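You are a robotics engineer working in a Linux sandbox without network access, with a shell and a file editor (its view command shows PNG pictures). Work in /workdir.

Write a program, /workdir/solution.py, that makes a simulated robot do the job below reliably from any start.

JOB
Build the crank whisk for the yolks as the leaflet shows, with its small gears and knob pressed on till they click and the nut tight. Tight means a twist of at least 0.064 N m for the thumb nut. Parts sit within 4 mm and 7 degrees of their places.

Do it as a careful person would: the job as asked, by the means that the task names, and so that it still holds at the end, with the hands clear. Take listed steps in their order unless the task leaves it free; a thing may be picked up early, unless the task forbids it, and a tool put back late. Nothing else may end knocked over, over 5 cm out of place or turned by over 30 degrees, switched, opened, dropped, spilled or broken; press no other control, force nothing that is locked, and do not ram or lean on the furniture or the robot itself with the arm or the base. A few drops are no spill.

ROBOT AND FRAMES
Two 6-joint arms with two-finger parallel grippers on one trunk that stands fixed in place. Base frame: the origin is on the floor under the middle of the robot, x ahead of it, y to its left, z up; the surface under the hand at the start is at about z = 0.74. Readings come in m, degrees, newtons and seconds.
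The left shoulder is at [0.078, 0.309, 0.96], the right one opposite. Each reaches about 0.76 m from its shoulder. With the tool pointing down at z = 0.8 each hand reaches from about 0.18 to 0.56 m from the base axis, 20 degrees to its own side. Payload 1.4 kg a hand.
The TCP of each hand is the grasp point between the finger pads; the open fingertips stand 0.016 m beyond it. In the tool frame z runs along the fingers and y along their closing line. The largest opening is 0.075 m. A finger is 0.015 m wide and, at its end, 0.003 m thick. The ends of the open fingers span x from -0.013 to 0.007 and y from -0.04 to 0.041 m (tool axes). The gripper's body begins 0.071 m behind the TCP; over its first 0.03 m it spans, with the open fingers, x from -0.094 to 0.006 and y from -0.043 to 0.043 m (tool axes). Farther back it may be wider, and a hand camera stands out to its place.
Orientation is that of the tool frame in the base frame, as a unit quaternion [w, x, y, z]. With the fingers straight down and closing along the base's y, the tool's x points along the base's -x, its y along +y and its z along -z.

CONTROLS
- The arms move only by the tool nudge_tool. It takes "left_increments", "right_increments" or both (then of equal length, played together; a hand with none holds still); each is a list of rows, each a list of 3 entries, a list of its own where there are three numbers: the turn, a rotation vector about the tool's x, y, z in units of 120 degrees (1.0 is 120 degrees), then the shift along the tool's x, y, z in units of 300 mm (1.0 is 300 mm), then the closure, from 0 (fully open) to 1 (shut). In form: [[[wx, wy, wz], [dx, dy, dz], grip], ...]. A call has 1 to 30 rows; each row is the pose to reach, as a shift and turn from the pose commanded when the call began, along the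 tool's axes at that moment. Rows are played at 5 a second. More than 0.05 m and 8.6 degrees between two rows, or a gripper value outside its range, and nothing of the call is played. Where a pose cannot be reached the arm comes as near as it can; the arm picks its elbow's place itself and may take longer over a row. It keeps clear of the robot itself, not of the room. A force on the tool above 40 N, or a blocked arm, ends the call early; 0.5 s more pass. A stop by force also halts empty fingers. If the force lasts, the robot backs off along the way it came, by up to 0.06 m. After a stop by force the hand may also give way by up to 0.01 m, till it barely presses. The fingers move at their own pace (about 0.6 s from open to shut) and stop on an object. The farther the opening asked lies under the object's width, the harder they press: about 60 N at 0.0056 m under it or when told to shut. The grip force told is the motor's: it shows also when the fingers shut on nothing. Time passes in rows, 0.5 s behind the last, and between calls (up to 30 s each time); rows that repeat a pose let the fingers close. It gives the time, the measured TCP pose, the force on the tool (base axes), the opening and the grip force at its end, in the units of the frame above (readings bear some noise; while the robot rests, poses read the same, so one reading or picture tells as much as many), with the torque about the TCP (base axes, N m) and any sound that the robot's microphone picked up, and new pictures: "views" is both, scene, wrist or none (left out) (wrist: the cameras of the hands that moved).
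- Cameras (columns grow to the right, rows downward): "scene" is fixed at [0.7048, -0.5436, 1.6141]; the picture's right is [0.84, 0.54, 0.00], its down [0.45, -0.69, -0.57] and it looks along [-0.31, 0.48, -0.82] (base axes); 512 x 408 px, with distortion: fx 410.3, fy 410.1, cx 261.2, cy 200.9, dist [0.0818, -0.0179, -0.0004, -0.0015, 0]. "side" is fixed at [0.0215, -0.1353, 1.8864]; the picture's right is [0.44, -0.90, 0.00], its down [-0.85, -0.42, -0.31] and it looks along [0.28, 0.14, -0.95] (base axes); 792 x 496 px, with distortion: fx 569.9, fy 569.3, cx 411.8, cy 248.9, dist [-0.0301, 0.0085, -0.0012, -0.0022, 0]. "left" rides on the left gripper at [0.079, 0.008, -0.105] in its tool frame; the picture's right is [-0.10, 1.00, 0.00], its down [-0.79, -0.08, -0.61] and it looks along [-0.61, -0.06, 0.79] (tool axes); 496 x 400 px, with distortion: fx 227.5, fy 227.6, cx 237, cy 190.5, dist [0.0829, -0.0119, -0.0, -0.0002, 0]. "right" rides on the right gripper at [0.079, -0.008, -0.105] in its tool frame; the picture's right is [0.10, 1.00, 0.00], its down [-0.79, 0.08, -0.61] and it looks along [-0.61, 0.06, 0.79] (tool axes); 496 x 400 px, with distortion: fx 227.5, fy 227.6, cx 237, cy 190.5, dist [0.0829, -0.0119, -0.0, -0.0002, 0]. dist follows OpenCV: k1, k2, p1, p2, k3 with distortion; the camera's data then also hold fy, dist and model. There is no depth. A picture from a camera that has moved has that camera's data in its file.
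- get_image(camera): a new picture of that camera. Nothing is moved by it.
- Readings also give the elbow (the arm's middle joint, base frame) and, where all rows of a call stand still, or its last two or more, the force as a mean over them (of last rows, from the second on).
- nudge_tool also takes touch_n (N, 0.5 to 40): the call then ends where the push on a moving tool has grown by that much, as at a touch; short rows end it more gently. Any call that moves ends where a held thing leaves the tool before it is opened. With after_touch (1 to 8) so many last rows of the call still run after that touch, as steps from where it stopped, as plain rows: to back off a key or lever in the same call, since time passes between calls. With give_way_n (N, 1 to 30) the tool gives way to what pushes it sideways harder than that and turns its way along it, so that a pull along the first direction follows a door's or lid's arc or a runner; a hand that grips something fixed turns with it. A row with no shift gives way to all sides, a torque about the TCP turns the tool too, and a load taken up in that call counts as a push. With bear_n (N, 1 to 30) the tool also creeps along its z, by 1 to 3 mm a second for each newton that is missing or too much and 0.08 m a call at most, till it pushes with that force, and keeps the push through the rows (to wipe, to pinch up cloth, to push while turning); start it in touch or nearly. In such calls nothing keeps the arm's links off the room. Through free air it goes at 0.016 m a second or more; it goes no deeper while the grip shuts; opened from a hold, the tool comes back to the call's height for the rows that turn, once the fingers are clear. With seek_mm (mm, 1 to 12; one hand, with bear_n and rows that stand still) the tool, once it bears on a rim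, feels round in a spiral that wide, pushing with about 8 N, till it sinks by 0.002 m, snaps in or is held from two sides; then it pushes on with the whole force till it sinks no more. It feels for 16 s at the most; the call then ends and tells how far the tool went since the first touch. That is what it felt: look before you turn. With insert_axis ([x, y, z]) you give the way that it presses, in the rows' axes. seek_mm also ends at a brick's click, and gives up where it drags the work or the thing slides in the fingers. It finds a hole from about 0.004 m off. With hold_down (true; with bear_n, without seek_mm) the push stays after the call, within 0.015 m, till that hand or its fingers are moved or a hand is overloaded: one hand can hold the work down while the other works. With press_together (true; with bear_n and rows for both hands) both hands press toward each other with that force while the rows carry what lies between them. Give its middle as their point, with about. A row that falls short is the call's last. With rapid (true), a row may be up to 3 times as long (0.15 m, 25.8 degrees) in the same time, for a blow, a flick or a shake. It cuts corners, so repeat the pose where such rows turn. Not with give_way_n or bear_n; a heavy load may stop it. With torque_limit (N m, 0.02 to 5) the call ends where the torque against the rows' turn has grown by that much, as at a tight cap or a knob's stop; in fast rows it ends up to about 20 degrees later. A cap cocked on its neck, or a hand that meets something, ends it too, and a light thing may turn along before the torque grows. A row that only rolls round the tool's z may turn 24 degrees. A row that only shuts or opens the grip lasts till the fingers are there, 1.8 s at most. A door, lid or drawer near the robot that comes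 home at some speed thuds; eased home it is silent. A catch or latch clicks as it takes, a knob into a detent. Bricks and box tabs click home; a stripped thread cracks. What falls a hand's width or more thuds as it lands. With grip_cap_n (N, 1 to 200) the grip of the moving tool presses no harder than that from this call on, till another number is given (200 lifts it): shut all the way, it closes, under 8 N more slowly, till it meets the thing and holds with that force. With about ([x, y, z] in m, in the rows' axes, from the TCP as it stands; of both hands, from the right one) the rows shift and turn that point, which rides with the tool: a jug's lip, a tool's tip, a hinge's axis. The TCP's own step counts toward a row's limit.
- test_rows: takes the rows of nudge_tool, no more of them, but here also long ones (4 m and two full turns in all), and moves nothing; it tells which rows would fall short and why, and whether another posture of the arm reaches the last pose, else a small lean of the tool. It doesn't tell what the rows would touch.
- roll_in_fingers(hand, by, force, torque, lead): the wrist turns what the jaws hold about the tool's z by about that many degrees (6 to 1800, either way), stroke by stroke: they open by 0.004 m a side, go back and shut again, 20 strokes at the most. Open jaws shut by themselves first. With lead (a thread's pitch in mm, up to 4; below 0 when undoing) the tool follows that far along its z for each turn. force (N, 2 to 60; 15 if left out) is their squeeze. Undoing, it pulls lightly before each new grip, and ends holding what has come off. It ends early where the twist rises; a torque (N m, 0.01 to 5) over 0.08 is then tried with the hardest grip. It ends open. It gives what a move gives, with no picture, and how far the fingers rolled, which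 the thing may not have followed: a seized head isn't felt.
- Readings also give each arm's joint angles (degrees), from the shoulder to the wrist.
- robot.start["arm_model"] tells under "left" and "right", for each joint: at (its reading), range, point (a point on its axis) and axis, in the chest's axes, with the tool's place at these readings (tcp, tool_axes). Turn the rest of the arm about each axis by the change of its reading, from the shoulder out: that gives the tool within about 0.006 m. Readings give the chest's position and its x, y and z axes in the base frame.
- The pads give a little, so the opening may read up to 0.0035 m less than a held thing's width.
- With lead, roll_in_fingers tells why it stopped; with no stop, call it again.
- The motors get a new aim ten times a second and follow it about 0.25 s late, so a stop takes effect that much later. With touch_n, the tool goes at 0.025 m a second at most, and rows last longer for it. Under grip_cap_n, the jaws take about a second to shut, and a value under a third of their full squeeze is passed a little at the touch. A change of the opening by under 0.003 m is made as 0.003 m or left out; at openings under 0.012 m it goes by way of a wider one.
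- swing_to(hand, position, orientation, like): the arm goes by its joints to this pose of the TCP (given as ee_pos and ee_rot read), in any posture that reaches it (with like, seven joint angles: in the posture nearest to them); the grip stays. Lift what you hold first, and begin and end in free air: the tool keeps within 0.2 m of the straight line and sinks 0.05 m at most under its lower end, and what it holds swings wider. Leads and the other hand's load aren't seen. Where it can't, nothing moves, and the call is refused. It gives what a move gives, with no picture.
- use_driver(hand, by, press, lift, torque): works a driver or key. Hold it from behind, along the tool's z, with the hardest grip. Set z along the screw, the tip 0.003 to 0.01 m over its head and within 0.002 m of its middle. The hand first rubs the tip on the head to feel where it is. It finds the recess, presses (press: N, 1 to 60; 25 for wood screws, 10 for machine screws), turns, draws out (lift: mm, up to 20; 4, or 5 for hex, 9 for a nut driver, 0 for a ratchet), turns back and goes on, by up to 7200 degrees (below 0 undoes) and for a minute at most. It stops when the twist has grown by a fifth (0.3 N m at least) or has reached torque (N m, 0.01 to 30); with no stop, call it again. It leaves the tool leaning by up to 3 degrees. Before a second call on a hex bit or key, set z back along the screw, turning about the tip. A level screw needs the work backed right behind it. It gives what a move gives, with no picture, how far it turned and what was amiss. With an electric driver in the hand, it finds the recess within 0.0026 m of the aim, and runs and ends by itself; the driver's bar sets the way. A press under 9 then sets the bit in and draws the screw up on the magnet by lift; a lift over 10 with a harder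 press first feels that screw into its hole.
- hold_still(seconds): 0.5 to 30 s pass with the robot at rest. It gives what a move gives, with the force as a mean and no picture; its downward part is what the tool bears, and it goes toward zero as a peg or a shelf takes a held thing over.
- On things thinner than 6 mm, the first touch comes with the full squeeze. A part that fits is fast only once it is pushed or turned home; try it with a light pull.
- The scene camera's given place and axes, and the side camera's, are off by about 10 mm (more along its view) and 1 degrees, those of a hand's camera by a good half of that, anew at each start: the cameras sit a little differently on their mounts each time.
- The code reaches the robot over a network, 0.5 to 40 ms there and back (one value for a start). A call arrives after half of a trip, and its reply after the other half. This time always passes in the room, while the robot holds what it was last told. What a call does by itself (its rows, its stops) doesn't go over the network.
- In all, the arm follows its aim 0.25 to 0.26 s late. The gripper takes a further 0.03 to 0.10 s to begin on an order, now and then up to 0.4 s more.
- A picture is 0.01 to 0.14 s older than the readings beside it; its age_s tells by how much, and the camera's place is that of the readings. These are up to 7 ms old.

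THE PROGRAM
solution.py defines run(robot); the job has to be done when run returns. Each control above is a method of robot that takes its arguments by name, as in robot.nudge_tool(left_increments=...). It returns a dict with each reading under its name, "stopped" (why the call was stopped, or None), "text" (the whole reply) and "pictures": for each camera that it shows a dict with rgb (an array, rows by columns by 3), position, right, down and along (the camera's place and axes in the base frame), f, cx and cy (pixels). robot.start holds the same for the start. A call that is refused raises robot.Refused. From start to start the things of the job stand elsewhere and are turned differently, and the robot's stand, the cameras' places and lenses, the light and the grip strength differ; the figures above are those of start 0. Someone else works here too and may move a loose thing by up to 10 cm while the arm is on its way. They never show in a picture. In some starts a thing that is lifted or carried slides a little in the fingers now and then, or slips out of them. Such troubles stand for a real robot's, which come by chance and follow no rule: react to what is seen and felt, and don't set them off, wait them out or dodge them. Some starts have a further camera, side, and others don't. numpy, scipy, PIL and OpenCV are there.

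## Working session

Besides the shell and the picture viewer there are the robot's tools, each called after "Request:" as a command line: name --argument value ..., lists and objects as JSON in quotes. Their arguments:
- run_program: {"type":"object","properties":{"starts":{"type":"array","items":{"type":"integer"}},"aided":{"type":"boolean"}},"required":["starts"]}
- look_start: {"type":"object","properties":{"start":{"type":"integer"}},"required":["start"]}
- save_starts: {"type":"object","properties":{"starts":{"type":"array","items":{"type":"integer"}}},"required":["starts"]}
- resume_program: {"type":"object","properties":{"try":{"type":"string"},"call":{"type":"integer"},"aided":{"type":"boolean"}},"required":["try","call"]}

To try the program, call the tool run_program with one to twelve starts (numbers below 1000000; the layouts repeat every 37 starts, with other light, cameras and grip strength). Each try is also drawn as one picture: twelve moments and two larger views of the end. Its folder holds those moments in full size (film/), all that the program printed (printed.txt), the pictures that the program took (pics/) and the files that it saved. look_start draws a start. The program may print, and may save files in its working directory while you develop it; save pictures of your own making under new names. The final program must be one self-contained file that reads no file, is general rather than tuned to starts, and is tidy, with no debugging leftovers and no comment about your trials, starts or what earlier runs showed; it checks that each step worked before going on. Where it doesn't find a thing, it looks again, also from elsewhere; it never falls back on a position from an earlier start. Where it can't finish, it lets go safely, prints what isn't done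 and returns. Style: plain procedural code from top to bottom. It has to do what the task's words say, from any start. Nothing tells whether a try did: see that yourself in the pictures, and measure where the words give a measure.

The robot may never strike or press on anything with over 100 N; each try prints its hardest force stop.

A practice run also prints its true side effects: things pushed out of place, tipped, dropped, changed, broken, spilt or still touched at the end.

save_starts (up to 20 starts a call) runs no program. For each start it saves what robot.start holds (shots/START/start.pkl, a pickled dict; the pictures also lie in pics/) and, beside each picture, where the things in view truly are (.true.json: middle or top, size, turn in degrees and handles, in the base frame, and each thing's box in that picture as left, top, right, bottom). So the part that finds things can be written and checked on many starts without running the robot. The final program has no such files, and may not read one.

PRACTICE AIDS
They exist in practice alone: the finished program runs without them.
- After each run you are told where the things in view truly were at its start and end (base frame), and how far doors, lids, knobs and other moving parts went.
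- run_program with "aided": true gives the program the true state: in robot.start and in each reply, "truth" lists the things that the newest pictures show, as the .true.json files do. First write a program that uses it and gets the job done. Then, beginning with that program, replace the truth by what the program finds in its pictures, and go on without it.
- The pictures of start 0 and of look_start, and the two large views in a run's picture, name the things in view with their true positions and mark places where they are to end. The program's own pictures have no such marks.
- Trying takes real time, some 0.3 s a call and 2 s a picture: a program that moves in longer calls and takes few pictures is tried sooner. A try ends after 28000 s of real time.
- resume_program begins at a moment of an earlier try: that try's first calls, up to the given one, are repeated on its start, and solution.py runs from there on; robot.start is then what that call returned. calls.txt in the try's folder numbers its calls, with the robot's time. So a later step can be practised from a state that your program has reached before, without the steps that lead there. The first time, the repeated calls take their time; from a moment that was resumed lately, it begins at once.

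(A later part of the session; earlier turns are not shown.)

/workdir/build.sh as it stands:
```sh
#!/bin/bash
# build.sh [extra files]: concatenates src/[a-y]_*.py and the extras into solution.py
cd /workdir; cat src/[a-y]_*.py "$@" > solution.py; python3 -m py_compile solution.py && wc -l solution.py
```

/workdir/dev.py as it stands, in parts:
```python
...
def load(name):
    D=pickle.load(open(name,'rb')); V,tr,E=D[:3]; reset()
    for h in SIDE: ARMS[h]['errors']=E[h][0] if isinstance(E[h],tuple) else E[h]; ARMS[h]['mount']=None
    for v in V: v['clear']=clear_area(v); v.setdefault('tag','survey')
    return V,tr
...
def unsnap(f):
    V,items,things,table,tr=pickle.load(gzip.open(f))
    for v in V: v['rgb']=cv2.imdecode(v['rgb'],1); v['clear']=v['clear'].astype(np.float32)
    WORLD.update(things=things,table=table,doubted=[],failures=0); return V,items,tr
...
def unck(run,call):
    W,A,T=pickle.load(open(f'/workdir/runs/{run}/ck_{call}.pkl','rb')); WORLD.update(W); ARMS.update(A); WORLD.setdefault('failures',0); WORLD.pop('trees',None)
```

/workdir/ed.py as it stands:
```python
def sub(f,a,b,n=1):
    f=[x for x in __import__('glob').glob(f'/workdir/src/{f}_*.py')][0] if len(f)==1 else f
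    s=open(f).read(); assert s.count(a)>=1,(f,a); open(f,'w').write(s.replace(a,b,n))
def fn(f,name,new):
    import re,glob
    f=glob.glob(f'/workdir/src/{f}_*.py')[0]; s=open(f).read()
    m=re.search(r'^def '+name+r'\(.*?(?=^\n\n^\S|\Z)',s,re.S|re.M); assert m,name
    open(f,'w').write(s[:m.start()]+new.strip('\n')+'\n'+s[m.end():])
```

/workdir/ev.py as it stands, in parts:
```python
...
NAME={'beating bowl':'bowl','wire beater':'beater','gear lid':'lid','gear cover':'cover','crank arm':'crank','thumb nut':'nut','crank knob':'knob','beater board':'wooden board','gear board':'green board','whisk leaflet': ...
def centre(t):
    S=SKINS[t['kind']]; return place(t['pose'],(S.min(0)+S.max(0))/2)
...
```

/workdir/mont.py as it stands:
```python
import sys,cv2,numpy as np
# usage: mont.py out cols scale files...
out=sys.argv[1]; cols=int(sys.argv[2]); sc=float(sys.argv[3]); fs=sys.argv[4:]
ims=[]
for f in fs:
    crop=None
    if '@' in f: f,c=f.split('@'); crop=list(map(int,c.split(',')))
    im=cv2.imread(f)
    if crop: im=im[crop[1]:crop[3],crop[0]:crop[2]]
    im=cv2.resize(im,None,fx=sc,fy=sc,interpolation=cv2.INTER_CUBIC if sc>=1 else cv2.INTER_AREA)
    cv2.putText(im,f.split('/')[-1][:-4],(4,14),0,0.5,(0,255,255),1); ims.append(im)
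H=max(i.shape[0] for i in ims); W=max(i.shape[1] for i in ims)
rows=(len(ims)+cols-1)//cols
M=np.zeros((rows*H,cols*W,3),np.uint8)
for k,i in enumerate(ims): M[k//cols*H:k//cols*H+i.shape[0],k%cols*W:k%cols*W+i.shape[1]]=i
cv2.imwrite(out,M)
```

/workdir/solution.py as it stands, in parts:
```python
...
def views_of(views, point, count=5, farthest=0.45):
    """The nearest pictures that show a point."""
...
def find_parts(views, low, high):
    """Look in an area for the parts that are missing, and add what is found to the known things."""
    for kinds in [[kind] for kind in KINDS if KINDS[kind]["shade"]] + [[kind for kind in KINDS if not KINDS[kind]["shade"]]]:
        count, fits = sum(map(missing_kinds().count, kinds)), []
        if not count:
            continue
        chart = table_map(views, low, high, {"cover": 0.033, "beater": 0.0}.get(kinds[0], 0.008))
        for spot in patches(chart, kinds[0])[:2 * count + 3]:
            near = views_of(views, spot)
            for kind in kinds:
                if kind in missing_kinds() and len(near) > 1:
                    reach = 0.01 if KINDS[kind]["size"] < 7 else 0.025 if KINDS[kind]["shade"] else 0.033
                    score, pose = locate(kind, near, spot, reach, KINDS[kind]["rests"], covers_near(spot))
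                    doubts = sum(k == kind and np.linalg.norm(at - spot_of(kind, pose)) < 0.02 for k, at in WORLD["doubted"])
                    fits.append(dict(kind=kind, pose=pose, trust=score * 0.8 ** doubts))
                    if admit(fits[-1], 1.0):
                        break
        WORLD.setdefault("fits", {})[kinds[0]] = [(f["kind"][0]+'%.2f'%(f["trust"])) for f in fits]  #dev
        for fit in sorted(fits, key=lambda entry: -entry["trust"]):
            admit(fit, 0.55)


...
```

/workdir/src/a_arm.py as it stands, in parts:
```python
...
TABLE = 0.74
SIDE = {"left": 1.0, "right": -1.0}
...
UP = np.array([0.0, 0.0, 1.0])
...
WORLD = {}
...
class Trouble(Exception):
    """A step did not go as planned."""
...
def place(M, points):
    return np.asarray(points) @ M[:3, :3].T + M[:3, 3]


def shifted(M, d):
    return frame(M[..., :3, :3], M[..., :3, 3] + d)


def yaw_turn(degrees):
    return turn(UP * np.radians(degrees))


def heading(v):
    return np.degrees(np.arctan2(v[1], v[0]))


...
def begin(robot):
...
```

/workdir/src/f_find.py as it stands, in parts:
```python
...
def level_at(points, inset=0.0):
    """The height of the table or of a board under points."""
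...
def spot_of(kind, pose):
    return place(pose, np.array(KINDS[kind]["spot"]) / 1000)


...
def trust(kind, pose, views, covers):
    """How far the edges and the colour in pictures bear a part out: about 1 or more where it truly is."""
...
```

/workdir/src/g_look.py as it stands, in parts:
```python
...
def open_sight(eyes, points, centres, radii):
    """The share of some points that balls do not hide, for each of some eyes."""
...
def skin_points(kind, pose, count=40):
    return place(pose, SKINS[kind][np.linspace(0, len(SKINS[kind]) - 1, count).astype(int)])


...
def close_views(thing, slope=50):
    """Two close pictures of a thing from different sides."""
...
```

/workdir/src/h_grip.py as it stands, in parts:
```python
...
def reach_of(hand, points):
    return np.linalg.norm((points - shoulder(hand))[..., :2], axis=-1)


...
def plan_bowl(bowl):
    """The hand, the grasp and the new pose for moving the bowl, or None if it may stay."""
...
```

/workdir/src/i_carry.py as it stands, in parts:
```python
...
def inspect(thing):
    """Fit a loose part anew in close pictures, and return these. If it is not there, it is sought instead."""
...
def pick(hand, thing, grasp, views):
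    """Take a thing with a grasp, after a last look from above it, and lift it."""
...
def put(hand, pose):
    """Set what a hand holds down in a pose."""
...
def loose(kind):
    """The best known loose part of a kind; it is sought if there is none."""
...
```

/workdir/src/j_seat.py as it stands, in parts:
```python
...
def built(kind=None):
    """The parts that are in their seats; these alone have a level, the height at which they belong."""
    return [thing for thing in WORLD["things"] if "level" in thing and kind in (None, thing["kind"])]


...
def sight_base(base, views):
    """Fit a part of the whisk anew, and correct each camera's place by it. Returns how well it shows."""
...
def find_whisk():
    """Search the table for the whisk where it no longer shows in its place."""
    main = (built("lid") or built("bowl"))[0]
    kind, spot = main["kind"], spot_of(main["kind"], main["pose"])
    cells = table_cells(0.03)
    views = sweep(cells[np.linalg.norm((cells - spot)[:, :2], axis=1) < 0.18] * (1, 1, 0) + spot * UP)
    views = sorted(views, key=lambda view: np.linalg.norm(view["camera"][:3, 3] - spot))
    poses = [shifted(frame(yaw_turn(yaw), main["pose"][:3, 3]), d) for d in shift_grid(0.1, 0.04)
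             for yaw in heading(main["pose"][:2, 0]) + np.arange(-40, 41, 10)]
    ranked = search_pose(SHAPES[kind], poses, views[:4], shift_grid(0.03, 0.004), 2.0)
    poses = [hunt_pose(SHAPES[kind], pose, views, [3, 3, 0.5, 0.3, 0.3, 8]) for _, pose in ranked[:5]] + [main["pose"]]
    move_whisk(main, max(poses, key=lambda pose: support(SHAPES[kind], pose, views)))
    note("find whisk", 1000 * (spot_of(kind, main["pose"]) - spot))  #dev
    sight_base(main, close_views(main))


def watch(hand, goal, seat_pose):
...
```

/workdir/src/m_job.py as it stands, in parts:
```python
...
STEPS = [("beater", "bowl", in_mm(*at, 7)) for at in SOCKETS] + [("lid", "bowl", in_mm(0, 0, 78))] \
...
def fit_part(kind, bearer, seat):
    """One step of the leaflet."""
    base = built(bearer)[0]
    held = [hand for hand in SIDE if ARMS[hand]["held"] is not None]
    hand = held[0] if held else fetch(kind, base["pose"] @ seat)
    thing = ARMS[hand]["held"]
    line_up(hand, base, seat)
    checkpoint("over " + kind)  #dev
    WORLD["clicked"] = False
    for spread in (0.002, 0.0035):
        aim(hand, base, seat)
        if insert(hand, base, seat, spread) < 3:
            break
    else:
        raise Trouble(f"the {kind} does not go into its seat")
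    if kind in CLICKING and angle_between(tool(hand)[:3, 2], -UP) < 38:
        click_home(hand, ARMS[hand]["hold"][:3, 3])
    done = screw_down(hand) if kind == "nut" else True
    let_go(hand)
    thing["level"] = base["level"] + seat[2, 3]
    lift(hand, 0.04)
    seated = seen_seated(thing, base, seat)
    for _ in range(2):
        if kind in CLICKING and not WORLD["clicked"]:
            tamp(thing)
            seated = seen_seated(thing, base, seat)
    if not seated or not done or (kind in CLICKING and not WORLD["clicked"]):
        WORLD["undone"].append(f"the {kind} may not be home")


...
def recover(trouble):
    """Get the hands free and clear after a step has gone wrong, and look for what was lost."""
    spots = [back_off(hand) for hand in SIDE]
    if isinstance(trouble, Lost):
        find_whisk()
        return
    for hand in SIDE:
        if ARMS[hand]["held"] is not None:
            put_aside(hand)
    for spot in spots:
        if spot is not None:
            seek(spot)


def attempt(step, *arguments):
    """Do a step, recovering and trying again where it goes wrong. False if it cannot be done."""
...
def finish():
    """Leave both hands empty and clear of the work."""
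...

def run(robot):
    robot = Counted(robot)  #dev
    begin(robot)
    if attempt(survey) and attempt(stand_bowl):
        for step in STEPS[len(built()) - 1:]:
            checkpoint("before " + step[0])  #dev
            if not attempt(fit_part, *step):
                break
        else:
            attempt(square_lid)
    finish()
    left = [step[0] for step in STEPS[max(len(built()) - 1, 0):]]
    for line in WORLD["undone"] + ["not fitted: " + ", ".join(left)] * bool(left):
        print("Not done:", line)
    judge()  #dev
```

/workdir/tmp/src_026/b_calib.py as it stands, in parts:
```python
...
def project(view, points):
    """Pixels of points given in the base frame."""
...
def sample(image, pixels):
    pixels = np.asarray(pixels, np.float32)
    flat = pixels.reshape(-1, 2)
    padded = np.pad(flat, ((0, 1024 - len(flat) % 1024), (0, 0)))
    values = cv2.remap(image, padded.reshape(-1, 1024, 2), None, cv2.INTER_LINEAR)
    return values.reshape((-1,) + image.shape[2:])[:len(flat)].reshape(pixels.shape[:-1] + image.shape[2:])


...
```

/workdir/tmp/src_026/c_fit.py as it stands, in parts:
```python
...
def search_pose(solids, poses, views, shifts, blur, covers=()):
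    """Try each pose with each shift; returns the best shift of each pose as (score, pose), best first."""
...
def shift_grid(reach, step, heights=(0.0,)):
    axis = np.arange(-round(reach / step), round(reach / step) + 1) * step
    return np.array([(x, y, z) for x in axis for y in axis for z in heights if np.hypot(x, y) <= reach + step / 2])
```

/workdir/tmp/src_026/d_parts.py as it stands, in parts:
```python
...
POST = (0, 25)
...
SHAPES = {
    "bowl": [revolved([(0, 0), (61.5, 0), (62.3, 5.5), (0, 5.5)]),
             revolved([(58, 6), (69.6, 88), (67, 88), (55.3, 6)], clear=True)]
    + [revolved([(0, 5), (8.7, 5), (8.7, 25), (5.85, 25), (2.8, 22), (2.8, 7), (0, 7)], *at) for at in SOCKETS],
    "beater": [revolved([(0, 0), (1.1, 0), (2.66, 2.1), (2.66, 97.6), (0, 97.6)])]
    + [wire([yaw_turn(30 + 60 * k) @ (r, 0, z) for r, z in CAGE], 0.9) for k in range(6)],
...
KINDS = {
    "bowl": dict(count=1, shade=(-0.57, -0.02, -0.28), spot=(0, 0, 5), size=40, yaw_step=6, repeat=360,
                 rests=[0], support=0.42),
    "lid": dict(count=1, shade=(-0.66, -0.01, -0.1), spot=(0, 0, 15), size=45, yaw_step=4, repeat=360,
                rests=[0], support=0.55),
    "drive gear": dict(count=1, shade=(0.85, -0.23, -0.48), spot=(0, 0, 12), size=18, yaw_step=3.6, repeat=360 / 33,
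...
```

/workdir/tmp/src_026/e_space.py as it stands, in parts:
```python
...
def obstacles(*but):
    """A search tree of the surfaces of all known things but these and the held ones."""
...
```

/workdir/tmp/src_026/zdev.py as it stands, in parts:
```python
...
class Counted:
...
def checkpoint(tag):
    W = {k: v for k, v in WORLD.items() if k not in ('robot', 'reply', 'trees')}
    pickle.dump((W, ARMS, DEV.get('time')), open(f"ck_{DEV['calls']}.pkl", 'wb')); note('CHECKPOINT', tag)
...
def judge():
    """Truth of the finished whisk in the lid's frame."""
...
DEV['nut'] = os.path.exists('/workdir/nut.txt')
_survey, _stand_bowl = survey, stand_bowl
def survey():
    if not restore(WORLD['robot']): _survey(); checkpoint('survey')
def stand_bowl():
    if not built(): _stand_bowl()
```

```bash
cd /workdir && cat > t.py <<'E'
from ed import *
fn('m','stand_bowl','''def stand_bowl():
    """Find the bowl, and move it if it is not in a good place for the work. Beaters that stand in it ride along."""
    for _ in range(6):
        bowl = loose("bowl")
        views = inspect(bowl)
        if views:
            plan = plan_bowl(bowl) if not bowl.get("shifts") and WORLD["failures"] < 5 else None
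            if plan is None:
                bowl["level"] = level_at(bowl["pose"][None, :3, 3])[0]
                for beater, (_, _, seat) in zip(built("beater"), STEPS):
                    beater.update(pose=bowl["pose"] @ seat, level=bowl["level"] + seat[2, 3])
                return
            hand, grasp, pose = plan
            pick(hand, bowl, grasp, views)
            put(hand, pose)
            bowl["shifts"] = 1
    raise Trouble("the bowl is not to be seen")


def give_up_place():
    """Count the bowl as loose again if it is still open and has got too far away to turn the nut in. True if so."""
    bowl = built("bowl")[0]
    post = place(bowl["pose"], np.r_[POST, 0] / 1000)
    if built("lid") or min(reach_of(hand, post) for hand in SIDE) < 0.445:
        return False
    for beater in built("beater"):
        beater["pose"] = shifted(beater["pose"], -UP)
    del bowl["level"]
    bowl["shifts"] = 0
    return True
''')
sub('m','''    base = built(bearer)[0]
    held =''','''    if not built("bowl"):
        stand_bowl()
    base = built(bearer)[0]
    held =''')
sub('m','''    if isinstance(trouble, Lost):
        find_whisk()
        return
''','''    if isinstance(trouble, Lost) and (find_whisk() < 0.02 or not give_up_place()):
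        return
''')
sub('j','''    """Search the table for the whisk where it no longer shows in its place."""''','''    """Search the table for the whisk where it no longer shows in its place. Returns how far it has moved."""''')
sub('j','''    sight_base(main, close_views(main))
''','''    sight_base(main, close_views(main))
    return np.linalg.norm(spot_of(kind, main["pose"]) - spot)
''')
fn('m','run','''def run(robot):
    robot = Counted(robot)  #dev
    begin(robot)
    steps = list(STEPS)
    if attempt(survey):
        steps = steps[max(len(built()) - 1, 0):]  #dev
        while steps and attempt(fit_part, *steps[0]):
            steps.pop(0)
            checkpoint("before " + (steps[0][0] if steps else "end"))  #dev
    if steps:
        WORLD["undone"].append("not fitted: " + ", ".join(step[0] for step in steps))
    else:
        attempt(square_lid)
    finish()
    for line in WORLD["undone"]:
        print("Not done:", line)
    judge()  #dev
''')
s=open('src/zdev.py').read()
s=s.replace("_survey, _stand_bowl = survey, stand_bowl","_survey = survey").replace("def stand_bowl():\n    if not built(): _stand_bowl()\n","")
open('src/zdev.py','w').write(s)
E
python3 t.py; tail -5 src/zdev.py; grep CHECK runs/026_start7/log.txt | tail -3; time python3 ev.py '026_start[23]' '025_start[46]' -v
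```

```text
    note('JUDGE', *[(t['name'].split()[-1][:5], *(1000 * place(M, t['centre'])).round().astype(int).tolist(), int(wrap(t['yaw'] - B[0]['yaw'])), t['tilt']) for t in tr if 'board' not in t['name'] and 'leaf' not in t['name'] and t is not B[0]])
DEV['nut'] = os.path.exists('/workdir/nut.txt')
_survey = survey
def survey():
    if not restore(WORLD['robot']): _survey(); checkpoint('survey')
[680 328s] CHECKPOINT before crank
[702 336s] CHECKPOINT over crank
[727 341s] CHECKPOINT before nutmultiprocessing.pool.RemoteTraceback: 
"""
Traceback (most recent call last):
  File "/workdir/ev.py", line 9, in one
    find_room(V); c=table_cells(.03); find_parts(V,c.min(0)[:2]-.03,c.max(0)[:2]+.03)
                                      ~~~~~~~~~~^^^^^^^^^^^^^^^^^^^^^^^^^^^^^^^^^^^^^
  File "/workdir/src/f_find.py", line 288, in find_parts
    doubts = sum(k == kind and np.linalg.norm(at - spot_of(kind, pose)) < 0.02 for k, at in WORLD["doubted"])
                                                                                            ~~~~~^^^^^^^^^^^
KeyError: 'doubted'
"""

The above exception was the direct cause of the following exception:

Traceback (most recent call last):
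  File "/workdir/ev.py", line 26, in <module>
    for r in P.imap(one,fs): print(r,flush=True)
             ~~~~~~^^^^^^^^
KeyError: 'doubted'

real	0m28.029s
user	0m53.694s
sys	0m0.968s
```

```bash
cd /workdir && cat > t.py <<'E'
from ed import *
sub('f','''            near = views_of(views, spot)
''','''            near = [dict(view, fields={}) for view in views_of(views, spot)]
''')
E
python3 t.py; ./build.sh src/zdev.py; python3 -m pyflakes solution.py | head; echo "026_start7 727" > ck.txt; (for i in $(seq 1 90); do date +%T; free -m | sed -n 2p; ps -eo rss,cmd | grep robot_link | grep -v grep | awk '{printf "%d ", $1/1024}'; echo; sleep 40; done > tmp/top.txt 2>&1 &)
```

```text
2618 solution.py
python3.13: No module named pyflakes
```

Request:
run_program --starts '[2,7,10,11,12,13,14,15,16]' --aided true

```text
start 2: the program ran to its end; ended at 2505 s after 1186 calls; force stops 0; side effects: none; picture: runs/027_start2/film.png
truly, at the start (base frame, m): beating bowl middle [0.38, 0.249, 0.784], turned -83.0 degrees; wire beater middle [0.351, 0.387, 0.76], turned -16.0 degrees; wire beater middle [0.582, 0.29, 0.755], turned 112.0 degrees; gear lid middle [0.487, 0.565, 0.789], turned -20.0 degrees; drive gear middle [0.464, -0.233, 0.766], turned 177.0 degrees; gear cover middle [0.504, 0.028, 0.767], turned -87.0 degrees; crank arm middle [0.436, 0.121, 0.75], turned 5.0 degrees; small gear middle [0.343, 0.118, 0.748], turned 39.0 degrees; small gear middle [0.339, -0.217, 0.75], turned 27.0 degrees; thumb nut middle [0.314, -0.01, 0.757], turned -145.0 degrees; crank knob middle [0.299, -0.129, 0.762], turned -73.0 degrees; gear board middle [0.432, -0.03, 0.745], turned -87.0 degrees; beater board middle [0.426, 0.524, 0.753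], turned -97.0 degrees
truly, at the end (base frame, m): beating bowl middle [0.403, 0.233, 0.784], turned -58.0 degrees; wire beater middle [0.399, 0.207, 0.796], turned 24.0 degrees; wire beater middle [0.379, 0.243, 0.796], turned 65.0 degrees; gear lid middle [0.389, 0.256, 0.857], turned -60.0 degrees; drive gear middle [0.424, 0.246, 0.859], turned 169.0 degrees; gear cover middle [0.401, 0.234, 0.85], turned -61.0 degrees; crank arm middle [0.41, 0.226, 0.878], turned -126.0 degrees; small gear middle [0.398, 0.207, 0.842], turned 15.0 degrees; small gear middle [0.379, 0.244, 0.842], turned 97.0 degrees; thumb nut middle [0.424, 0.246, 0.893], turned -122.0 degrees; crank knob middle [0.39, 0.199, 0.891], turned -107.0 degrees; gear board middle [0.432, -0.03, 0.745], turned -87.0 degrees; beater board middle [0.426, 0.524, 0.753], turned -97.0 degrees

start 7: the program ran to its end; ended at 1989 s after 939 calls; force stops 0; side effects: none; picture: runs/027_start7/film.png
truly, at the start (base frame, m): beating bowl middle [0.483, -0.008, 0.784], turned -95.0 degrees; wire beater middle [0.621, 0.197, 0.756], turned -162.0 degrees; wire beater middle [0.376, -0.02, 0.755], turned 24.0 degrees; gear lid middle [0.545, 0.395, 0.789], turned -99.0 degrees; drive gear middle [0.624, -0.407, 0.771], turned 123.0 degrees; gear cover middle [0.618, -0.185, 0.767], turned -19.0 degrees; crank arm middle [0.352, -0.181, 0.76], turned 136.0 degrees; small gear middle [0.663, -0.068, 0.748], turned 172.0 degrees; small gear middle [0.34, -0.371, 0.75], turned -148.0 degrees; thumb nut middle [0.532, -0.437, 0.747], turned -176.0 degrees; crank knob middle [0.334, -0.308, 0.752], turned 162.0 degrees; beater board middle [0.523, 0.33, 0.753], turned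 -87.0 degrees; gear board middle [0.511, -0.251, 0.745], turned -87.0 degrees
truly, at the end (base frame, m): beating bowl middle [0.408, 0.13, 0.784], turned 152.0 degrees; wire beater middle [0.434, 0.134, 0.796], turned 116.0 degrees; wire beater middle [0.397, 0.154, 0.796], turned 176.0 degrees; gear lid middle [0.431, 0.117, 0.857], turned 151.0 degrees; drive gear middle [0.396, 0.108, 0.859], turned -148.0 degrees; gear cover middle [0.409, 0.129, 0.85], turned 151.0 degrees; crank arm middle [0.397, 0.133, 0.878], turned 88.0 degrees; small gear middle [0.434, 0.134, 0.842], turned -91.0 degrees; small gear middle [0.397, 0.154, 0.842], turned -1.0 degrees; thumb nut middle [0.396, 0.108, 0.893], turned -97.0 degrees; crank knob middle [0.397, 0.166, 0.891], turned -89.0 degrees; beater board middle [0.523, 0.33, 0.753], turned -87.0 degrees; gear board middle [0.511, -0.251, 0.745], turned -87.0 degrees

start 10: the program ran to its end; ended at 1724 s after 826 calls; force stops 0; side effects: none; picture: runs/027_start10/film.png
truly, at the start (base frame, m): beating bowl middle [0.42, 0.216, 0.784], turned -63.0 degrees; wire beater middle [0.258, 0.471, 0.755], turned -27.0 degrees; wire beater middle [0.242, 0.152, 0.755], turned -30.0 degrees; gear lid middle [0.489, 0.546, 0.789], turned -106.0 degrees; drive gear middle [0.527, -0.271, 0.772], turned 163.0 degrees; gear cover middle [0.533, -0.02, 0.767], turned -179.0 degrees; crank arm middle [0.406, -0.043, 0.76], turned 147.0 degrees; small gear middle [0.225, 0.081, 0.748], turned -176.0 degrees; small gear middle [0.275, 0.057, 0.748], turned -7.0 degrees; thumb nut middle [0.351, -0.129, 0.757], turned 92.0 degrees; crank knob middle [0.36, -0.197, 0.762], turned 24.0 degrees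; beater board middle [0.433, 0.476, 0.753], turned -91.0 degrees; gear board middle [0.439, -0.116, 0.745], turned -92.0 degrees
truly, at the end (base frame, m): beating bowl middle [0.42, 0.216, 0.784], turned -63.0 degrees; wire beater middle [0.416, 0.191, 0.796], turned 95.0 degrees; wire beater middle [0.396, 0.228, 0.796], turned 158.0 degrees; gear lid middle [0.407, 0.241, 0.857], turned -62.0 degrees; drive gear middle [0.442, 0.229, 0.859], turned -80.0 degrees; gear cover middle [0.419, 0.218, 0.85], turned -62.0 degrees; crank arm middle [0.428, 0.208, 0.878], turned -125.0 degrees; small gear middle [0.416, 0.191, 0.842], turned 39.0 degrees; small gear middle [0.396, 0.229, 0.842], turned 3.0 degrees; thumb nut middle [0.442, 0.229, 0.893], turned 141.0 degrees; crank knob middle [0.408, 0.181, 0.891], turned -153.0 degrees; beater board middle [0.433, 0.476, 0.753], turned -91.0 degrees

start 11: the program ran to its end; ended at 1909 s after 894 calls; force stops 0; side effects: none; picture: runs/027_start11/film.png
truly, at the start (base frame, m): beating bowl middle [0.445, 0.106, 0.784], turned -88.0 degrees; wire beater middle [0.342, 0.281, 0.756], turned 109.0 degrees; wire beater middle [0.409, 0.508, 0.756], turned 26.0 degrees; gear lid middle [0.583, 0.463, 0.789], turned 157.0 degrees; drive gear middle [0.569, -0.284, 0.776], turned -157.0 degrees; gear cover middle [0.59, -0.127, 0.767], turned 90.0 degrees; crank arm middle [0.286, 0.157, 0.75], turned -149.0 degrees; small gear middle [0.301, 0.078, 0.748], turned 119.0 degrees; small gear middle [0.384, -0.224, 0.758], turned -35.0 degrees; thumb nut middle [0.309, -0.179, 0.747], turned 35.0 degrees; crank knob middle [0.446, -0.105, 0.762], turned -175.0 degrees; beater board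 middle [0.503, 0.377, 0.753], turned -84.0 degrees; gear board middle [0.487, -0.149, 0.745], turned -101.0 degrees
truly, at the end (base frame, m): beating bowl middle [0.429, 0.112, 0.784], turned 117.0 degrees; wire beater middle [0.452, 0.1, 0.796], turned 68.0 degrees; wire beater middle [0.433, 0.138, 0.796], turned 107.0 degrees; gear lid middle [0.44, 0.088, 0.857], turned 116.0 degrees; drive gear middle [0.405, 0.1, 0.859], turned -110.0 degrees; gear cover middle [0.429, 0.111, 0.85], turned 116.0 degrees; crank arm middle [0.422, 0.119, 0.878], turned 50.0 degrees; small gear middle [0.451, 0.1, 0.842], turned -32.0 degrees; small gear middle [0.433, 0.137, 0.842], turned 9.0 degrees; thumb nut middle [0.406, 0.101, 0.893], turned -46.0 degrees; crank knob middle [0.443, 0.145, 0.891], turned -108.0 degrees; beater board middle [0.503, 0.377, 0.753], turned -84.0 degrees

start 12: the program ran to its end; ended at 1973 s after 948 calls; force stops 0; side effects: none; picture: runs/027_start12/film.png
truly, at the start (base frame, m): beating bowl middle [0.545, 0.137, 0.784], turned -95.0 degrees; wire beater middle [0.421, 0.5, 0.755], turned -75.0 degrees; wire beater middle [0.389, 0.285, 0.755], turned 95.0 degrees; gear lid middle [0.647, 0.348, 0.789], turned 12.0 degrees; drive gear middle [0.491, 0.004, 0.772], turned 88.0 degrees; gear cover middle [0.726, -0.197, 0.767], turned 10.0 degrees; crank arm middle [0.545, -0.207, 0.76], turned -169.0 degrees; small gear middle [0.384, -0.175, 0.748], turned 114.0 degrees; small gear middle [0.373, 0.201, 0.748], turned 21.0 degrees; thumb nut middle [0.512, -0.13, 0.757], turned 89.0 degrees; crank knob middle [0.617, -0.259, 0.762], turned 9.0 degrees; beater board middle [0.592, 0.379, 0.753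], turned -85.0 degrees
truly, at the end (base frame, m): beating bowl middle [0.448, 0.121, 0.784], turned 32.0 degrees; wire beater middle [0.475, 0.119, 0.796], turned 168.0 degrees; wire beater middle [0.439, 0.096, 0.796], turned 11.0 degrees; gear lid middle [0.426, 0.106, 0.857], turned 33.0 degrees; drive gear middle [0.436, 0.141, 0.859], turned 87.0 degrees; gear cover middle [0.45, 0.119, 0.85], turned 33.0 degrees; crank arm middle [0.456, 0.126, 0.878], turned -37.0 degrees; small gear middle [0.475, 0.119, 0.842], turned 13.0 degrees; small gear middle [0.44, 0.095, 0.842], turned 162.0 degrees; thumb nut middle [0.435, 0.142, 0.893], turned 137.0 degrees; crank knob middle [0.482, 0.106, 0.891], turned -62.0 degrees

start 13: the program ran to its end; ended at 1776 s after 835 calls; force stops 0; side effects: none; picture: runs/027_start13/film.png
truly, at the start (base frame, m): beating bowl middle [0.381, 0.185, 0.784], turned -84.0 degrees; wire beater middle [0.268, 0.399, 0.756], turned 53.0 degrees; wire beater middle [0.469, 0.346, 0.765], turned -172.0 degrees; gear lid middle [0.545, 0.52, 0.789], turned 97.0 degrees; drive gear middle [0.541, -0.185, 0.776], turned -113.0 degrees; gear cover middle [0.493, -0.045, 0.767], turned -90.0 degrees; crank arm middle [0.382, -0.044, 0.76], turned 107.0 degrees; small gear middle [0.342, 0.074, 0.748], turned -140.0 degrees; small gear middle [0.488, -0.272, 0.748], turned -55.0 degrees; thumb nut middle [0.44, -0.257, 0.747], turned 111.0 degrees; crank knob middle [0.313, -0.179, 0.762], turned -78.0 degrees; gear board middle [0.418, -0.1, 0.745], turned -90.0 degrees; beater board middle [0.443, 0.461, 0.753], turned -89.0 degrees
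truly, at the end (base frame, m): beating bowl middle [0.382, 0.185, 0.784], turned -85.0 degrees; wire beater middle [0.367, 0.163, 0.796], turned 13.0 degrees; wire beater middle [0.365, 0.205, 0.796], turned 114.0 degrees; gear lid middle [0.381, 0.212, 0.857], turned -88.0 degrees; drive gear middle [0.408, 0.186, 0.859], turned -98.0 degrees; gear cover middle [0.384, 0.185, 0.85], turned -87.0 degrees; crank arm middle [0.386, 0.174, 0.878], turned -151.0 degrees; small gear middle [0.367, 0.163, 0.842], turned -178.0 degrees; small gear middle [0.365, 0.205, 0.842], turned -13.0 degrees; thumb nut middle [0.407, 0.186, 0.893], turned 175.0 degrees; crank knob middle [0.357, 0.157, 0.891], turned -116.0 degrees; beater board middle [0.443, 0.461, 0.753], turned -89.0 degrees

start 14: the program ran to its end; ended at 1866 s after 874 calls; force stops 0; side effects: none; picture: runs/027_start14/film.png
truly, at the start (base frame, m): beating bowl middle [0.455, 0.175, 0.784], turned -86.0 degrees; wire beater middle [0.298, 0.554, 0.756], turned 98.0 degrees; wire beater middle [0.417, 0.657, 0.755], turned 121.0 degrees; gear lid middle [0.513, 0.404, 0.789], turned 102.0 degrees; drive gear middle [0.539, -0.218, 0.772], turned -40.0 degrees; gear cover middle [0.532, -0.07, 0.767], turned 170.0 degrees; crank arm middle [0.318, -0.146, 0.76], turned 73.0 degrees; small gear middle [0.336, 0.192, 0.748], turned 103.0 degrees; small gear middle [0.308, 0.022, 0.758], turned 13.0 degrees; thumb nut middle [0.369, 0.064, 0.757], turned -20.0 degrees; crank knob middle [0.344, 0.131, 0.752], turned -100.0 degrees; gear board middle [0.44, -0.065, 0.745], turned -88.0 degrees; beater board middle [0.482, 0.477, 0.753], turned -90.0 degrees
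truly, at the end (base frame, m): beating bowl middle [0.348, -0.302, 0.784], turned 33.0 degrees; wire beater middle [0.34, -0.327, 0.796], turned 35.0 degrees; wire beater middle [0.375, -0.304, 0.796], turned -46.0 degrees; gear lid middle [0.326, -0.317, 0.857], turned 33.0 degrees; drive gear middle [0.335, -0.282, 0.859], turned -93.0 degrees; gear cover middle [0.348, -0.304, 0.85], turned 33.0 degrees; crank arm middle [0.357, -0.294, 0.878], turned -29.0 degrees; small gear middle [0.34, -0.328, 0.842], turned 177.0 degrees; small gear middle [0.375, -0.305, 0.842], turned -49.0 degrees; thumb nut middle [0.335, -0.282, 0.893], turned 27.0 degrees; crank knob middle [0.386, -0.31, 0.891], turned 119.0 degrees; beater board middle [0.482, 0.477, 0.753], turned -90.0 degrees

start 15: the program ran to its end; ended at 2103 s after 997 calls; force stops 0; side effects: none; picture: runs/027_start15/film.png
truly, at the start (base frame, m): beating bowl middle [0.506, 0.217, 0.784], turned -65.0 degrees; wire beater middle [0.547, 0.686, 0.756], turned -84.0 degrees; wire beater middle [0.343, 0.178, 0.755], turned 98.0 degrees; gear lid middle [0.589, 0.474, 0.789], turned 180.0 degrees; drive gear middle [0.458, -0.12, 0.776], turned -97.0 degrees; gear cover middle [0.613, -0.02, 0.767], turned 35.0 degrees; crank arm middle [0.526, -0.228, 0.75], turned 1.0 degrees; small gear middle [0.615, -0.192, 0.758], turned -8.0 degrees; small gear middle [0.317, 0.116, 0.748], turned -163.0 degrees; thumb nut middle [0.673, -0.239, 0.747], turned -137.0 degrees; crank knob middle [0.467, 0.078, 0.752], turned 127.0 degrees; beater board middle [0.529, 0.549, 0.753], turned -100.0 degrees
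truly, at the end (base frame, m): beating bowl middle [0.397, 0.301, 0.784], turned 154.0 degrees; wire beater middle [0.385, 0.324, 0.796], turned 77.0 degrees; wire beater middle [0.423, 0.306, 0.796], turned 135.0 degrees; gear lid middle [0.421, 0.289, 0.857], turned 154.0 degrees; drive gear middle [0.386, 0.278, 0.859], turned -99.0 degrees; gear cover middle [0.399, 0.301, 0.85], turned 153.0 degrees; crank arm middle [0.386, 0.303, 0.878], turned 90.0 degrees; small gear middle [0.423, 0.306, 0.842], turned 90.0 degrees; small gear middle [0.385, 0.324, 0.842], turned 36.0 degrees; thumb nut middle [0.386, 0.278, 0.893], turned 135.0 degrees; crank knob middle [0.386, 0.336, 0.891], turned 116.0 degrees; beater board middle [0.529, 0.549, 0.753], turned -100.0 degrees

start 16: the program ran to its end; ended at 880 s after 414 calls; force stops 0; side effects: whisk lid is still touched; picture: runs/027_start16/film.png
truly, at the start (base frame, m): beating bowl middle [0.516, 0.1, 0.784], turned -98.0 degrees; wire beater middle [0.366, 0.222, 0.755], turned -23.0 degrees; wire beater middle [0.642, 0.035, 0.755], turned 116.0 degrees; gear lid middle [0.605, 0.428, 0.789], turned 118.0 degrees; drive gear middle [0.468, -0.178, 0.776], turned -1.0 degrees; gear cover middle [0.64, -0.104, 0.766], turned -90.0 degrees; crank arm middle [0.581, -0.367, 0.75], turned -177.0 degrees; small gear middle [0.311, 0.067, 0.748], turned -78.0 degrees; small gear middle [0.327, -0.204, 0.748], turned -153.0 degrees; thumb nut middle [0.426, -0.31, 0.757], turned 93.0 degrees; crank knob middle [0.361, 0.011, 0.752], turned 109.0 degrees; gear board middle [0.518, -0.2, 0.745], turned -90.0 degrees
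truly, at the end (base frame, m): beating bowl middle [0.434, 0.116, 0.784], turned 120.0 degrees; wire beater middle [0.436, 0.141, 0.796], turned 88.0 degrees; wire beater middle [0.503, 0.337, 0.765], turned 171.0 degrees; gear lid middle [0.472, 0.572, 0.891], turned 70.0 degrees; drive gear middle [0.468, -0.178, 0.776], turned -1.0 degrees; gear cover middle [0.64, -0.104, 0.766], turned -90.0 degrees; crank arm middle [0.581, -0.367, 0.75], turned -177.0 degrees; small gear middle [0.311, 0.067, 0.748], turned -78.0 degrees; small gear middle [0.327, -0.204, 0.748], turned -153.0 degrees; thumb nut middle [0.426, -0.31, 0.757], turned 93.0 degrees; crank knob middle [0.361, 0.011, 0.752], turned 109.0 degrees; beater board middle [0.528, 0.391, 0.753], turned -89.0 degrees
Not done: the left hand finds no way
Not done: not fitted: beater, lid, small gear, small gear, drive gear, cover, crank, nut, knob
Not done: the left hand finds no way
Not done: the left hand finds no way
Not done: the left hand finds no way
```

```bash
cd /workdir; grep Mem tmp/top.txt | awk '{print $3}' | sort -n | tail -2; cat > B <<'E'
#!/bin/bash
# B run: brief of a batch
for d in $(ls -dv /workdir/runs/$1_start*); do echo "== $(basename $d) $(tail -1 $d/log.txt | cut -d']' -f1)]"; grep -h 'TROUBLE\|CRASH\|lid twist\|find whisk\|thud\|crack' $d/log.txt | sed -E "s/'attempt', //; s/'fit_part', //; s/; the commanded pose is now the measured one//; s/ \[\('beating.*//" | cut -c1-170 | head -${N:-12}; done
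E
chmod +x B; ./B 027; W=190 ./L 027_start16 225 | grep -v "change\|sink\|  base\| base " | head -70
```

```text
== 027_start2 [1186 507s]
[231 223s] TROUBLE the whisk is not where it was ['line_up']
[247 238s] find whisk [ 23.7  -15.85   0.32]
[255 239s] TROUBLE no camera can get a view ['line_up', 'watch', 'peer']
[352 334s] TROUBLE the fingers do not get round the beater ['fetch', 'pick']
[443 368s] TROUBLE the whisk is not where it was ['line_up']
[459 381s] find whisk [-0.79  0.28  0.44]
[1181 506s] lid twist -0.642 0.859
== 027_start7 [939 352s]
[930 352s] lid twist 0.02 0.995
== 027_start10 [826 318s]
[820 318s] lid twist -0.602 0.876
== 027_start11 [894 330s]
[472 270s] TROUBLE the cover is not in the fingers ['fetch', 'pick']
[888 330s] lid twist 1.534 0.887
== 027_start12 [948 352s]
[941 352s] lid twist 1.345 0.876
== 027_start13 [835 377s]
[279 274s] TROUBLE the small gear is no longer where it was ['fetch', 'pick']
[828 377s] lid twist -0.875 0.883
== 027_start14 [874 344s]
[868 344s] lid twist 0.12 0.808
== 027_start15 [997 357s]
[556 281s] TROUBLE the cover is not in the fingers ['fetch', 'pick']
[991 357s] lid twist 0.218 0.709
== 027_start16 [414 255s]
[247 208s] TROUBLE something is in the way to the beater ['fetch', 'pick']
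[269 215s] TROUBLE the beater is not in the fingers ['fetch', 'pick']
[303 225s] TROUBLE the beater is not in the fingers ['fetch', 'pick']
[326 234s] TROUBLE something is in the way to the beater ['fetch', 'pick']
[336 237s] TROUBLE something is in the way to the beater ['fetch', 'pick']
[346 242s] TROUBLE something is in the way to the beater ['fetch', 'pick']
[368 246s] TROUBLE the beater is not in the fingers ['fetch', 'pick']
[402 254s] TROUBLE the left hand finds no way ['line_up', 'go_to']
== 027_start16
[227 201s] gripped beater gap 4.7 55.6 off [-0.85 0.13 -1.85]
[237 201s] held up at -0.001 [1.2 -4.37 4.85]
[237 201s] put beater [1.2 -4.37 4.85] gap 4.6
[243 204s] inspect beater [0.7, 1.12] trust 1.122 moved [1.59 0.16 -4.74] tilt 105.4
[243 208s] plan beater left direct 7.528 cost 7.528 lean 78 take 2.665 own 3.584 
[246 208s] hover beater 1.374 [2.03 1.19 -0.46]
[247 208s] held up at 0.025 [-1.84 -3.49 51.59]
[247 208s] TROUBLE something is in the way to the beater ['attempt', 'fit_part', 'fetch', 'pick']
[253 211s] inspect beater [1.14, 1.3] trust 1.298 moved [2.82 -1.92 -0.67] tilt 106.298
[253 214s] plan beater left direct inf cost 9.713 lean -66 take 1.063 own 2.673 stage
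[257 215s] hover beater 1.459 [0.07 -0.33 -1.79]
[269 215s] gripped beater gap 13.7 55.1 off [2.66 6.48 -3.93]
[269 215s] TROUBLE the beater is not in the fingers ['attempt', 'fit_part', 'fetch', 'pick']
[284 220s] seek 0.17 []
[288 222s] inspect beater [0.85, 1.0] trust 1.002 moved [-0.73 1.07 -0.13] tilt 105.631
[288 225s] plan beater left direct inf cost 8.736 lean -60 take 1.157 own 2.479 stage
[291 225s] hover beater 1.052 [0.13 -1.23 0.33]
[303 225s] gripped beater gap 12.3 55.0 off [3.74 3.34 -4.38]
[303 225s] TROUBLE the beater is not in the fingers ['attempt', 'fit_part', 'fetch', 'pick']
[317 231s] seek 0.17 []
[321 232s] inspect beater [1.05, 1.12] trust 1.125 moved [-0.32 0.76 0.48] tilt 105.017
[321 234s] plan beater left direct 7.316 cost 7.316 lean 78 take 2.454 own 3.584 
[325 234s] hover beater 1.387 [-0.6 0.68 -0.38]
[326 234s] held up at 0.025 [0.85 -6.6 48.69]
[326 234s] TROUBLE something is in the way to the beater ['attempt', 'fit_part', 'fetch', 'pick']
[332 235s] inspect beater [1.4] trust 1.4 moved [-0.48 1.31 -0. ] tilt 105.039
[332 236s] plan beater left direct 7.226 cost 7.226 lean 78 take 2.363 own 3.584 
[335 237s] hover beater 1.503 [0.3 1.32 -1.37]
[336 237s] held up at 0.025 [-0.1 -0.81 50.66]
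[336 237s] TROUBLE something is in the way to the beater ['attempt', 'fit_part', 'fetch', 'pick']
[342 240s] inspect beater [1.3, 1.3] trust 1.305 moved [0.5 -0.17 -0.05] tilt 105.103
[342 241s] plan beater left direct 7.718 cost 7.718 lean 78 take 2.856 own 3.584 
[345 242s] hover beater 1.585 [0.35 1.06 -0.87]
[346 242s] held up at 0.025 [4.49 -3.24 49.4 ]
[346 242s] TROUBLE something is in the way to the beater ['attempt', 'fit_part', 'fetch', 'pick']
[352 242s] inspect beater [1.35] trust 1.35 moved [0.14 1.73 -0.58] tilt 105.928
[352 246s] plan beater left direct inf cost 8.635 lean -72 take 1.607 own 2.815 stage
[356 246s] hover beater 1.302 [-0.31 -0.96 -0.12]
[368 246s] gripped beater gap 17.7 54.7 off [4.38 11.92 -2.38]
[368 246s] TROUBLE the beater is not in the fingers ['attempt', 'fit_part', 'fetch', 'pick']
[380 250s] seek 0.17 []
[384 252s] inspect beater [1.21, 1.04] trust 1.211 moved [-1.02 0.15 0.65] tilt 81.129
[384 253s] plan beater left direct 4.888 cost 4.888 lean 66 take 1.682 own 2.725 
[387 253s] hover beater 1.634 [1.56 1.29 -0.84]
[399 254s] gripped beater gap 6.5 54.9 off [-12.96 6.99 6.09]
[402 254s] TROUBLE the left hand finds no way ['attempt', 'fit_part', 'line_up', 'go_to']
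[414 255s] JUDGE ('beate', 21, -14, 56, -32, 3) ('beate', 157, -170, 25, 51, 105) ('lid', 376, -261, 151, -50, 65) ('gear', -272, 118, 36, -121, 0) ('cover', -294, -68, 26, 150, 7) ('arm', -grep: tmp/top.txt: binary file matches
```

```bash
cd /workdir && grep -a Mem tmp/top.txt | awk '{print $3}' | sort -n | tail -1; cd runs/027_start16; python3 ../../mont.py ../../tmp/m.png 1 1 s0243_*.jpg s0253_*.jpg s0384_*.jpg; cd ../..; cat > t.py <<'E'
from dev import *
for f in sorted(glob.glob('runs/027_start16/s0*inspect*.pgz'))[::2]:
    V,items,th,tab,tr=pickle.load(gzip.open(f))
    print(f[-26:],[(t['kind'],t['pose'][:3,3].round(3).tolist(),round(heading(t['pose'][:2,0])),round(t.get('trust',0),2)) for t in th if t['kind'] in('lid','wooden board')],[(t['centre'],t['yaw']) for t in tr if 'lid' in t['name']])
E
python3 t.py; W=190 ./L 027_start16 190 | head -14
```

```text
2644
rt16/s0109_inspectbowl.pgz [('wooden board', [0.526, 0.395, 0.74], -89, 0), ('lid', [0.592, 0.456, 0.749], 119, np.float64(1.1))] [([0.561, 0.374, 0.789], 117.0)]
16/s0137_inspectbeater.pgz [('wooden board', [0.526, 0.395, 0.74], -89, 0), ('lid', [0.592, 0.456, 0.749], 119, np.float64(1.1))] [([0.561, 0.374, 0.789], 117.0)]
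16/s0214_inspectbeater.pgz [('wooden board', [0.526, 0.395, 0.74], -89, 0), ('lid', [0.592, 0.456, 0.749], 119, np.float64(1.1))] [([0.561, 0.374, 0.789], 117.0)]
16/s0253_inspectbeater.pgz [('wooden board', [0.526, 0.395, 0.74], -89, 0), ('lid', [0.592, 0.456, 0.749], 119, np.float64(1.1))] [([0.555, 0.403, 0.789], 108.0)]
16/s0321_inspectbeater.pgz [('wooden board', [0.526, 0.395, 0.74], -89, 0), ('lid', [0.592, 0.456, 0.749], 119, np.float64(1.1))] [([0.555, 0.403, 0.789], 107.0)]
16/s0342_inspectbeater.pgz [('wooden board', [0.526, 0.395, 0.74], -89, 0), ('lid', [0.592, 0.456, 0.749], 119, np.float64(1.1))] [([0.556, 0.404, 0.789], 107.0)]
16/s0384_inspectbeater.pgz [('wooden board', [0.526, 0.395, 0.74], -89, 0), ('lid', [0.592, 0.456, 0.749], 119, np.float64(1.1))] [([0.556, 0.404, 0.789], 107.0)]
== 027_start16
[198 193s] sink -1.0 -0.168 [-0.03 -0.24]
[202 194s] base bowl 1.019 [0.24 -0.18 -0.11] [[0.3, 0.1, -0.3], [1.1, -0.3, -0.3]]
[202 194s] hold beater 1.256 [1.21 -0.35 -0.33 0.07 0.24 -0.08]
[202 194s] insert error [0.55 -1.34 0.22 0. ]
[209 196s] base bowl 1.123 [0.51 -0.35 1.38] [[-0.0, 0.2, 0.6], [-0.4, -0.1, 0.2]]
[209 196s] check beater 1.199 [1.91 -1.39 3.23 0. ]
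[209 196s] CHECKPOINT before beater
[214 197s] inspect beater [0.88, 0.98] trust 0.98 moved [2.01 -1.54 0.22] tilt 105.052
[214 201s] plan beater left direct inf cost 10.951 lean 114 take 1.525 own 5.002 stage
[220 201s] hover beater 0.714 [0.68 -0.09 0.14]
[227 201s] gripped beater gap 4.7 55.6 off [-0.85 0.13 -1.85]
[237 201s] held up at -0.001 [1.2 -4.37 4.85]
[237 201s] put beater [1.2 -4.37 4.85] gap 4.6
```

View /workdir/tmp/m.png

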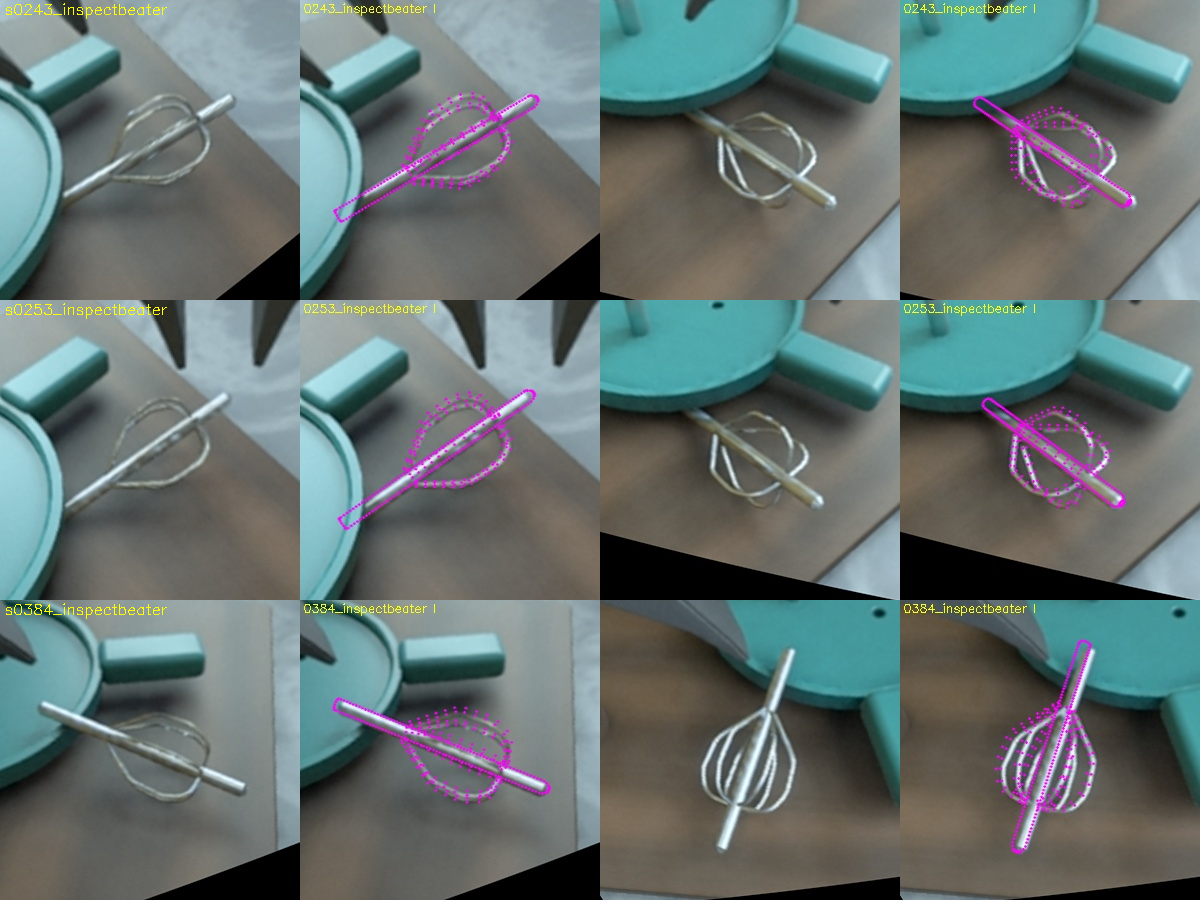

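```bash
cd /workdir && cat >> src/g_look.py <<'E'
E
cat > t.py <<'E'
from dev import *
from multiprocessing import Pool
from ev import NAME,centre
def score(thing,view):
    kind,spot=thing['kind'],spot_of(thing['kind'],thing['pose']); eye=view['camera'][:3,3]
    points=skin_points(kind,thing['pose'])
    if not views_of([view],spot,1,.36) or sample(view['clear'],project(view,points)).mean()<.8: return None
    others=obstacles(thing).data[::6]; others=others[others[:,2]>TABLE+.015]
    if open_sight(eye[None],points[::3],others,np.full(len(others),.003))[0]<.8: return None
    pose=search_pose(SHAPES[kind],[thing['pose']],[view],shift_grid(.005,.001),0.)[0][1]
    return trust(kind,pose,[view],())
def one(run):
    out=[]; rng=np.random.default_rng(0); unck(run,min(int(f.split('_')[-1][:-4]) for f in glob.glob(f'runs/{run}/ck_*')))
    for f in sorted(glob.glob(f'runs/{run}/s0*.pgz'))[:60:2]:
        V,items,tr=unsnap(f)
        for v in V:
            for t in WORLD['things']:
                if t['kind'] in KINDS and 'level' not in t and t['pose'][2,3]<.8 and t['kind']!=items[0][0]:
                    s=score(t,v)
                    if s is None: continue
                    d=min([np.linalg.norm(centre(t)-u['centre']) for u in tr if NAME.get(u['name'],u['name'])==t['kind']]+[1])
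                    old=t['pose']; t['pose']=shifted(old,yaw_turn(rng.uniform(0,360))@(rng.uniform(.025,.1),0,0)); n=score(t,v); t['pose']=old
                    out.append((t['kind'],s,n,d,f[5:-4],np.linalg.norm(v['camera'][:3,3]-old[:3,3])))
    return out
if __name__=='__main__':
    cv2.setNumThreads(1)
    with Pool(2) as P: R=sum(P.map(one,[f'027_start{s}' for s in (16,2,10,11,12,15)]),[])
    pickle.dump(R,open('tmp/gl.pkl','wb'))
    for k in KINDS:
        p=[r[1] for r in R if r[0]==k and r[3]<.025]; n=[r[2] for r in R if r[0]==k and r[2] is not None]
        if p: print(k,len(p),np.percentile(p,[0,3,10,50]),len(n),np.percentile(n,[50,80,95,100]))
    for r in R:
        if .025<r[3]<1: print(r[0],round(r[1],2),round(r[3],3),r[4],round(r[5],2))
E
time python3 t.py
```

```text
lid 3 [1.19 1.19 1.21 1.31] 2 [0.11 0.12 0.12 0.12]
drive gear 13 [0.52 0.54 0.58 1.19] 4 [0.01 0.05 0.06 0.06]
small gear 16 [0.93 0.95 0.99 1.75] 8 [0.03 0.05 0.06 0.07]
nut 7 [0.83 0.85 0.91 1.11] 4 [0.04 0.19 0.31 0.36]
knob 18 [0.89 0.96 1.09 1.3 ] 7 [0.04 0.1  0.19 0.22]
cover 8 [1.2  1.21 1.25 1.41] 2 [0.02 0.03 0.03 0.03]
beater 4 [1.01 1.02 1.03 1.15] 2 [0.43 0.6  0.68 0.71]
crank 20 [0.91 0.92 1.11 1.27] 8 [0.06 0.13 0.16 0.16]
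real	0m4.768s
user	0m8.136s
sys	0m0.502s
```

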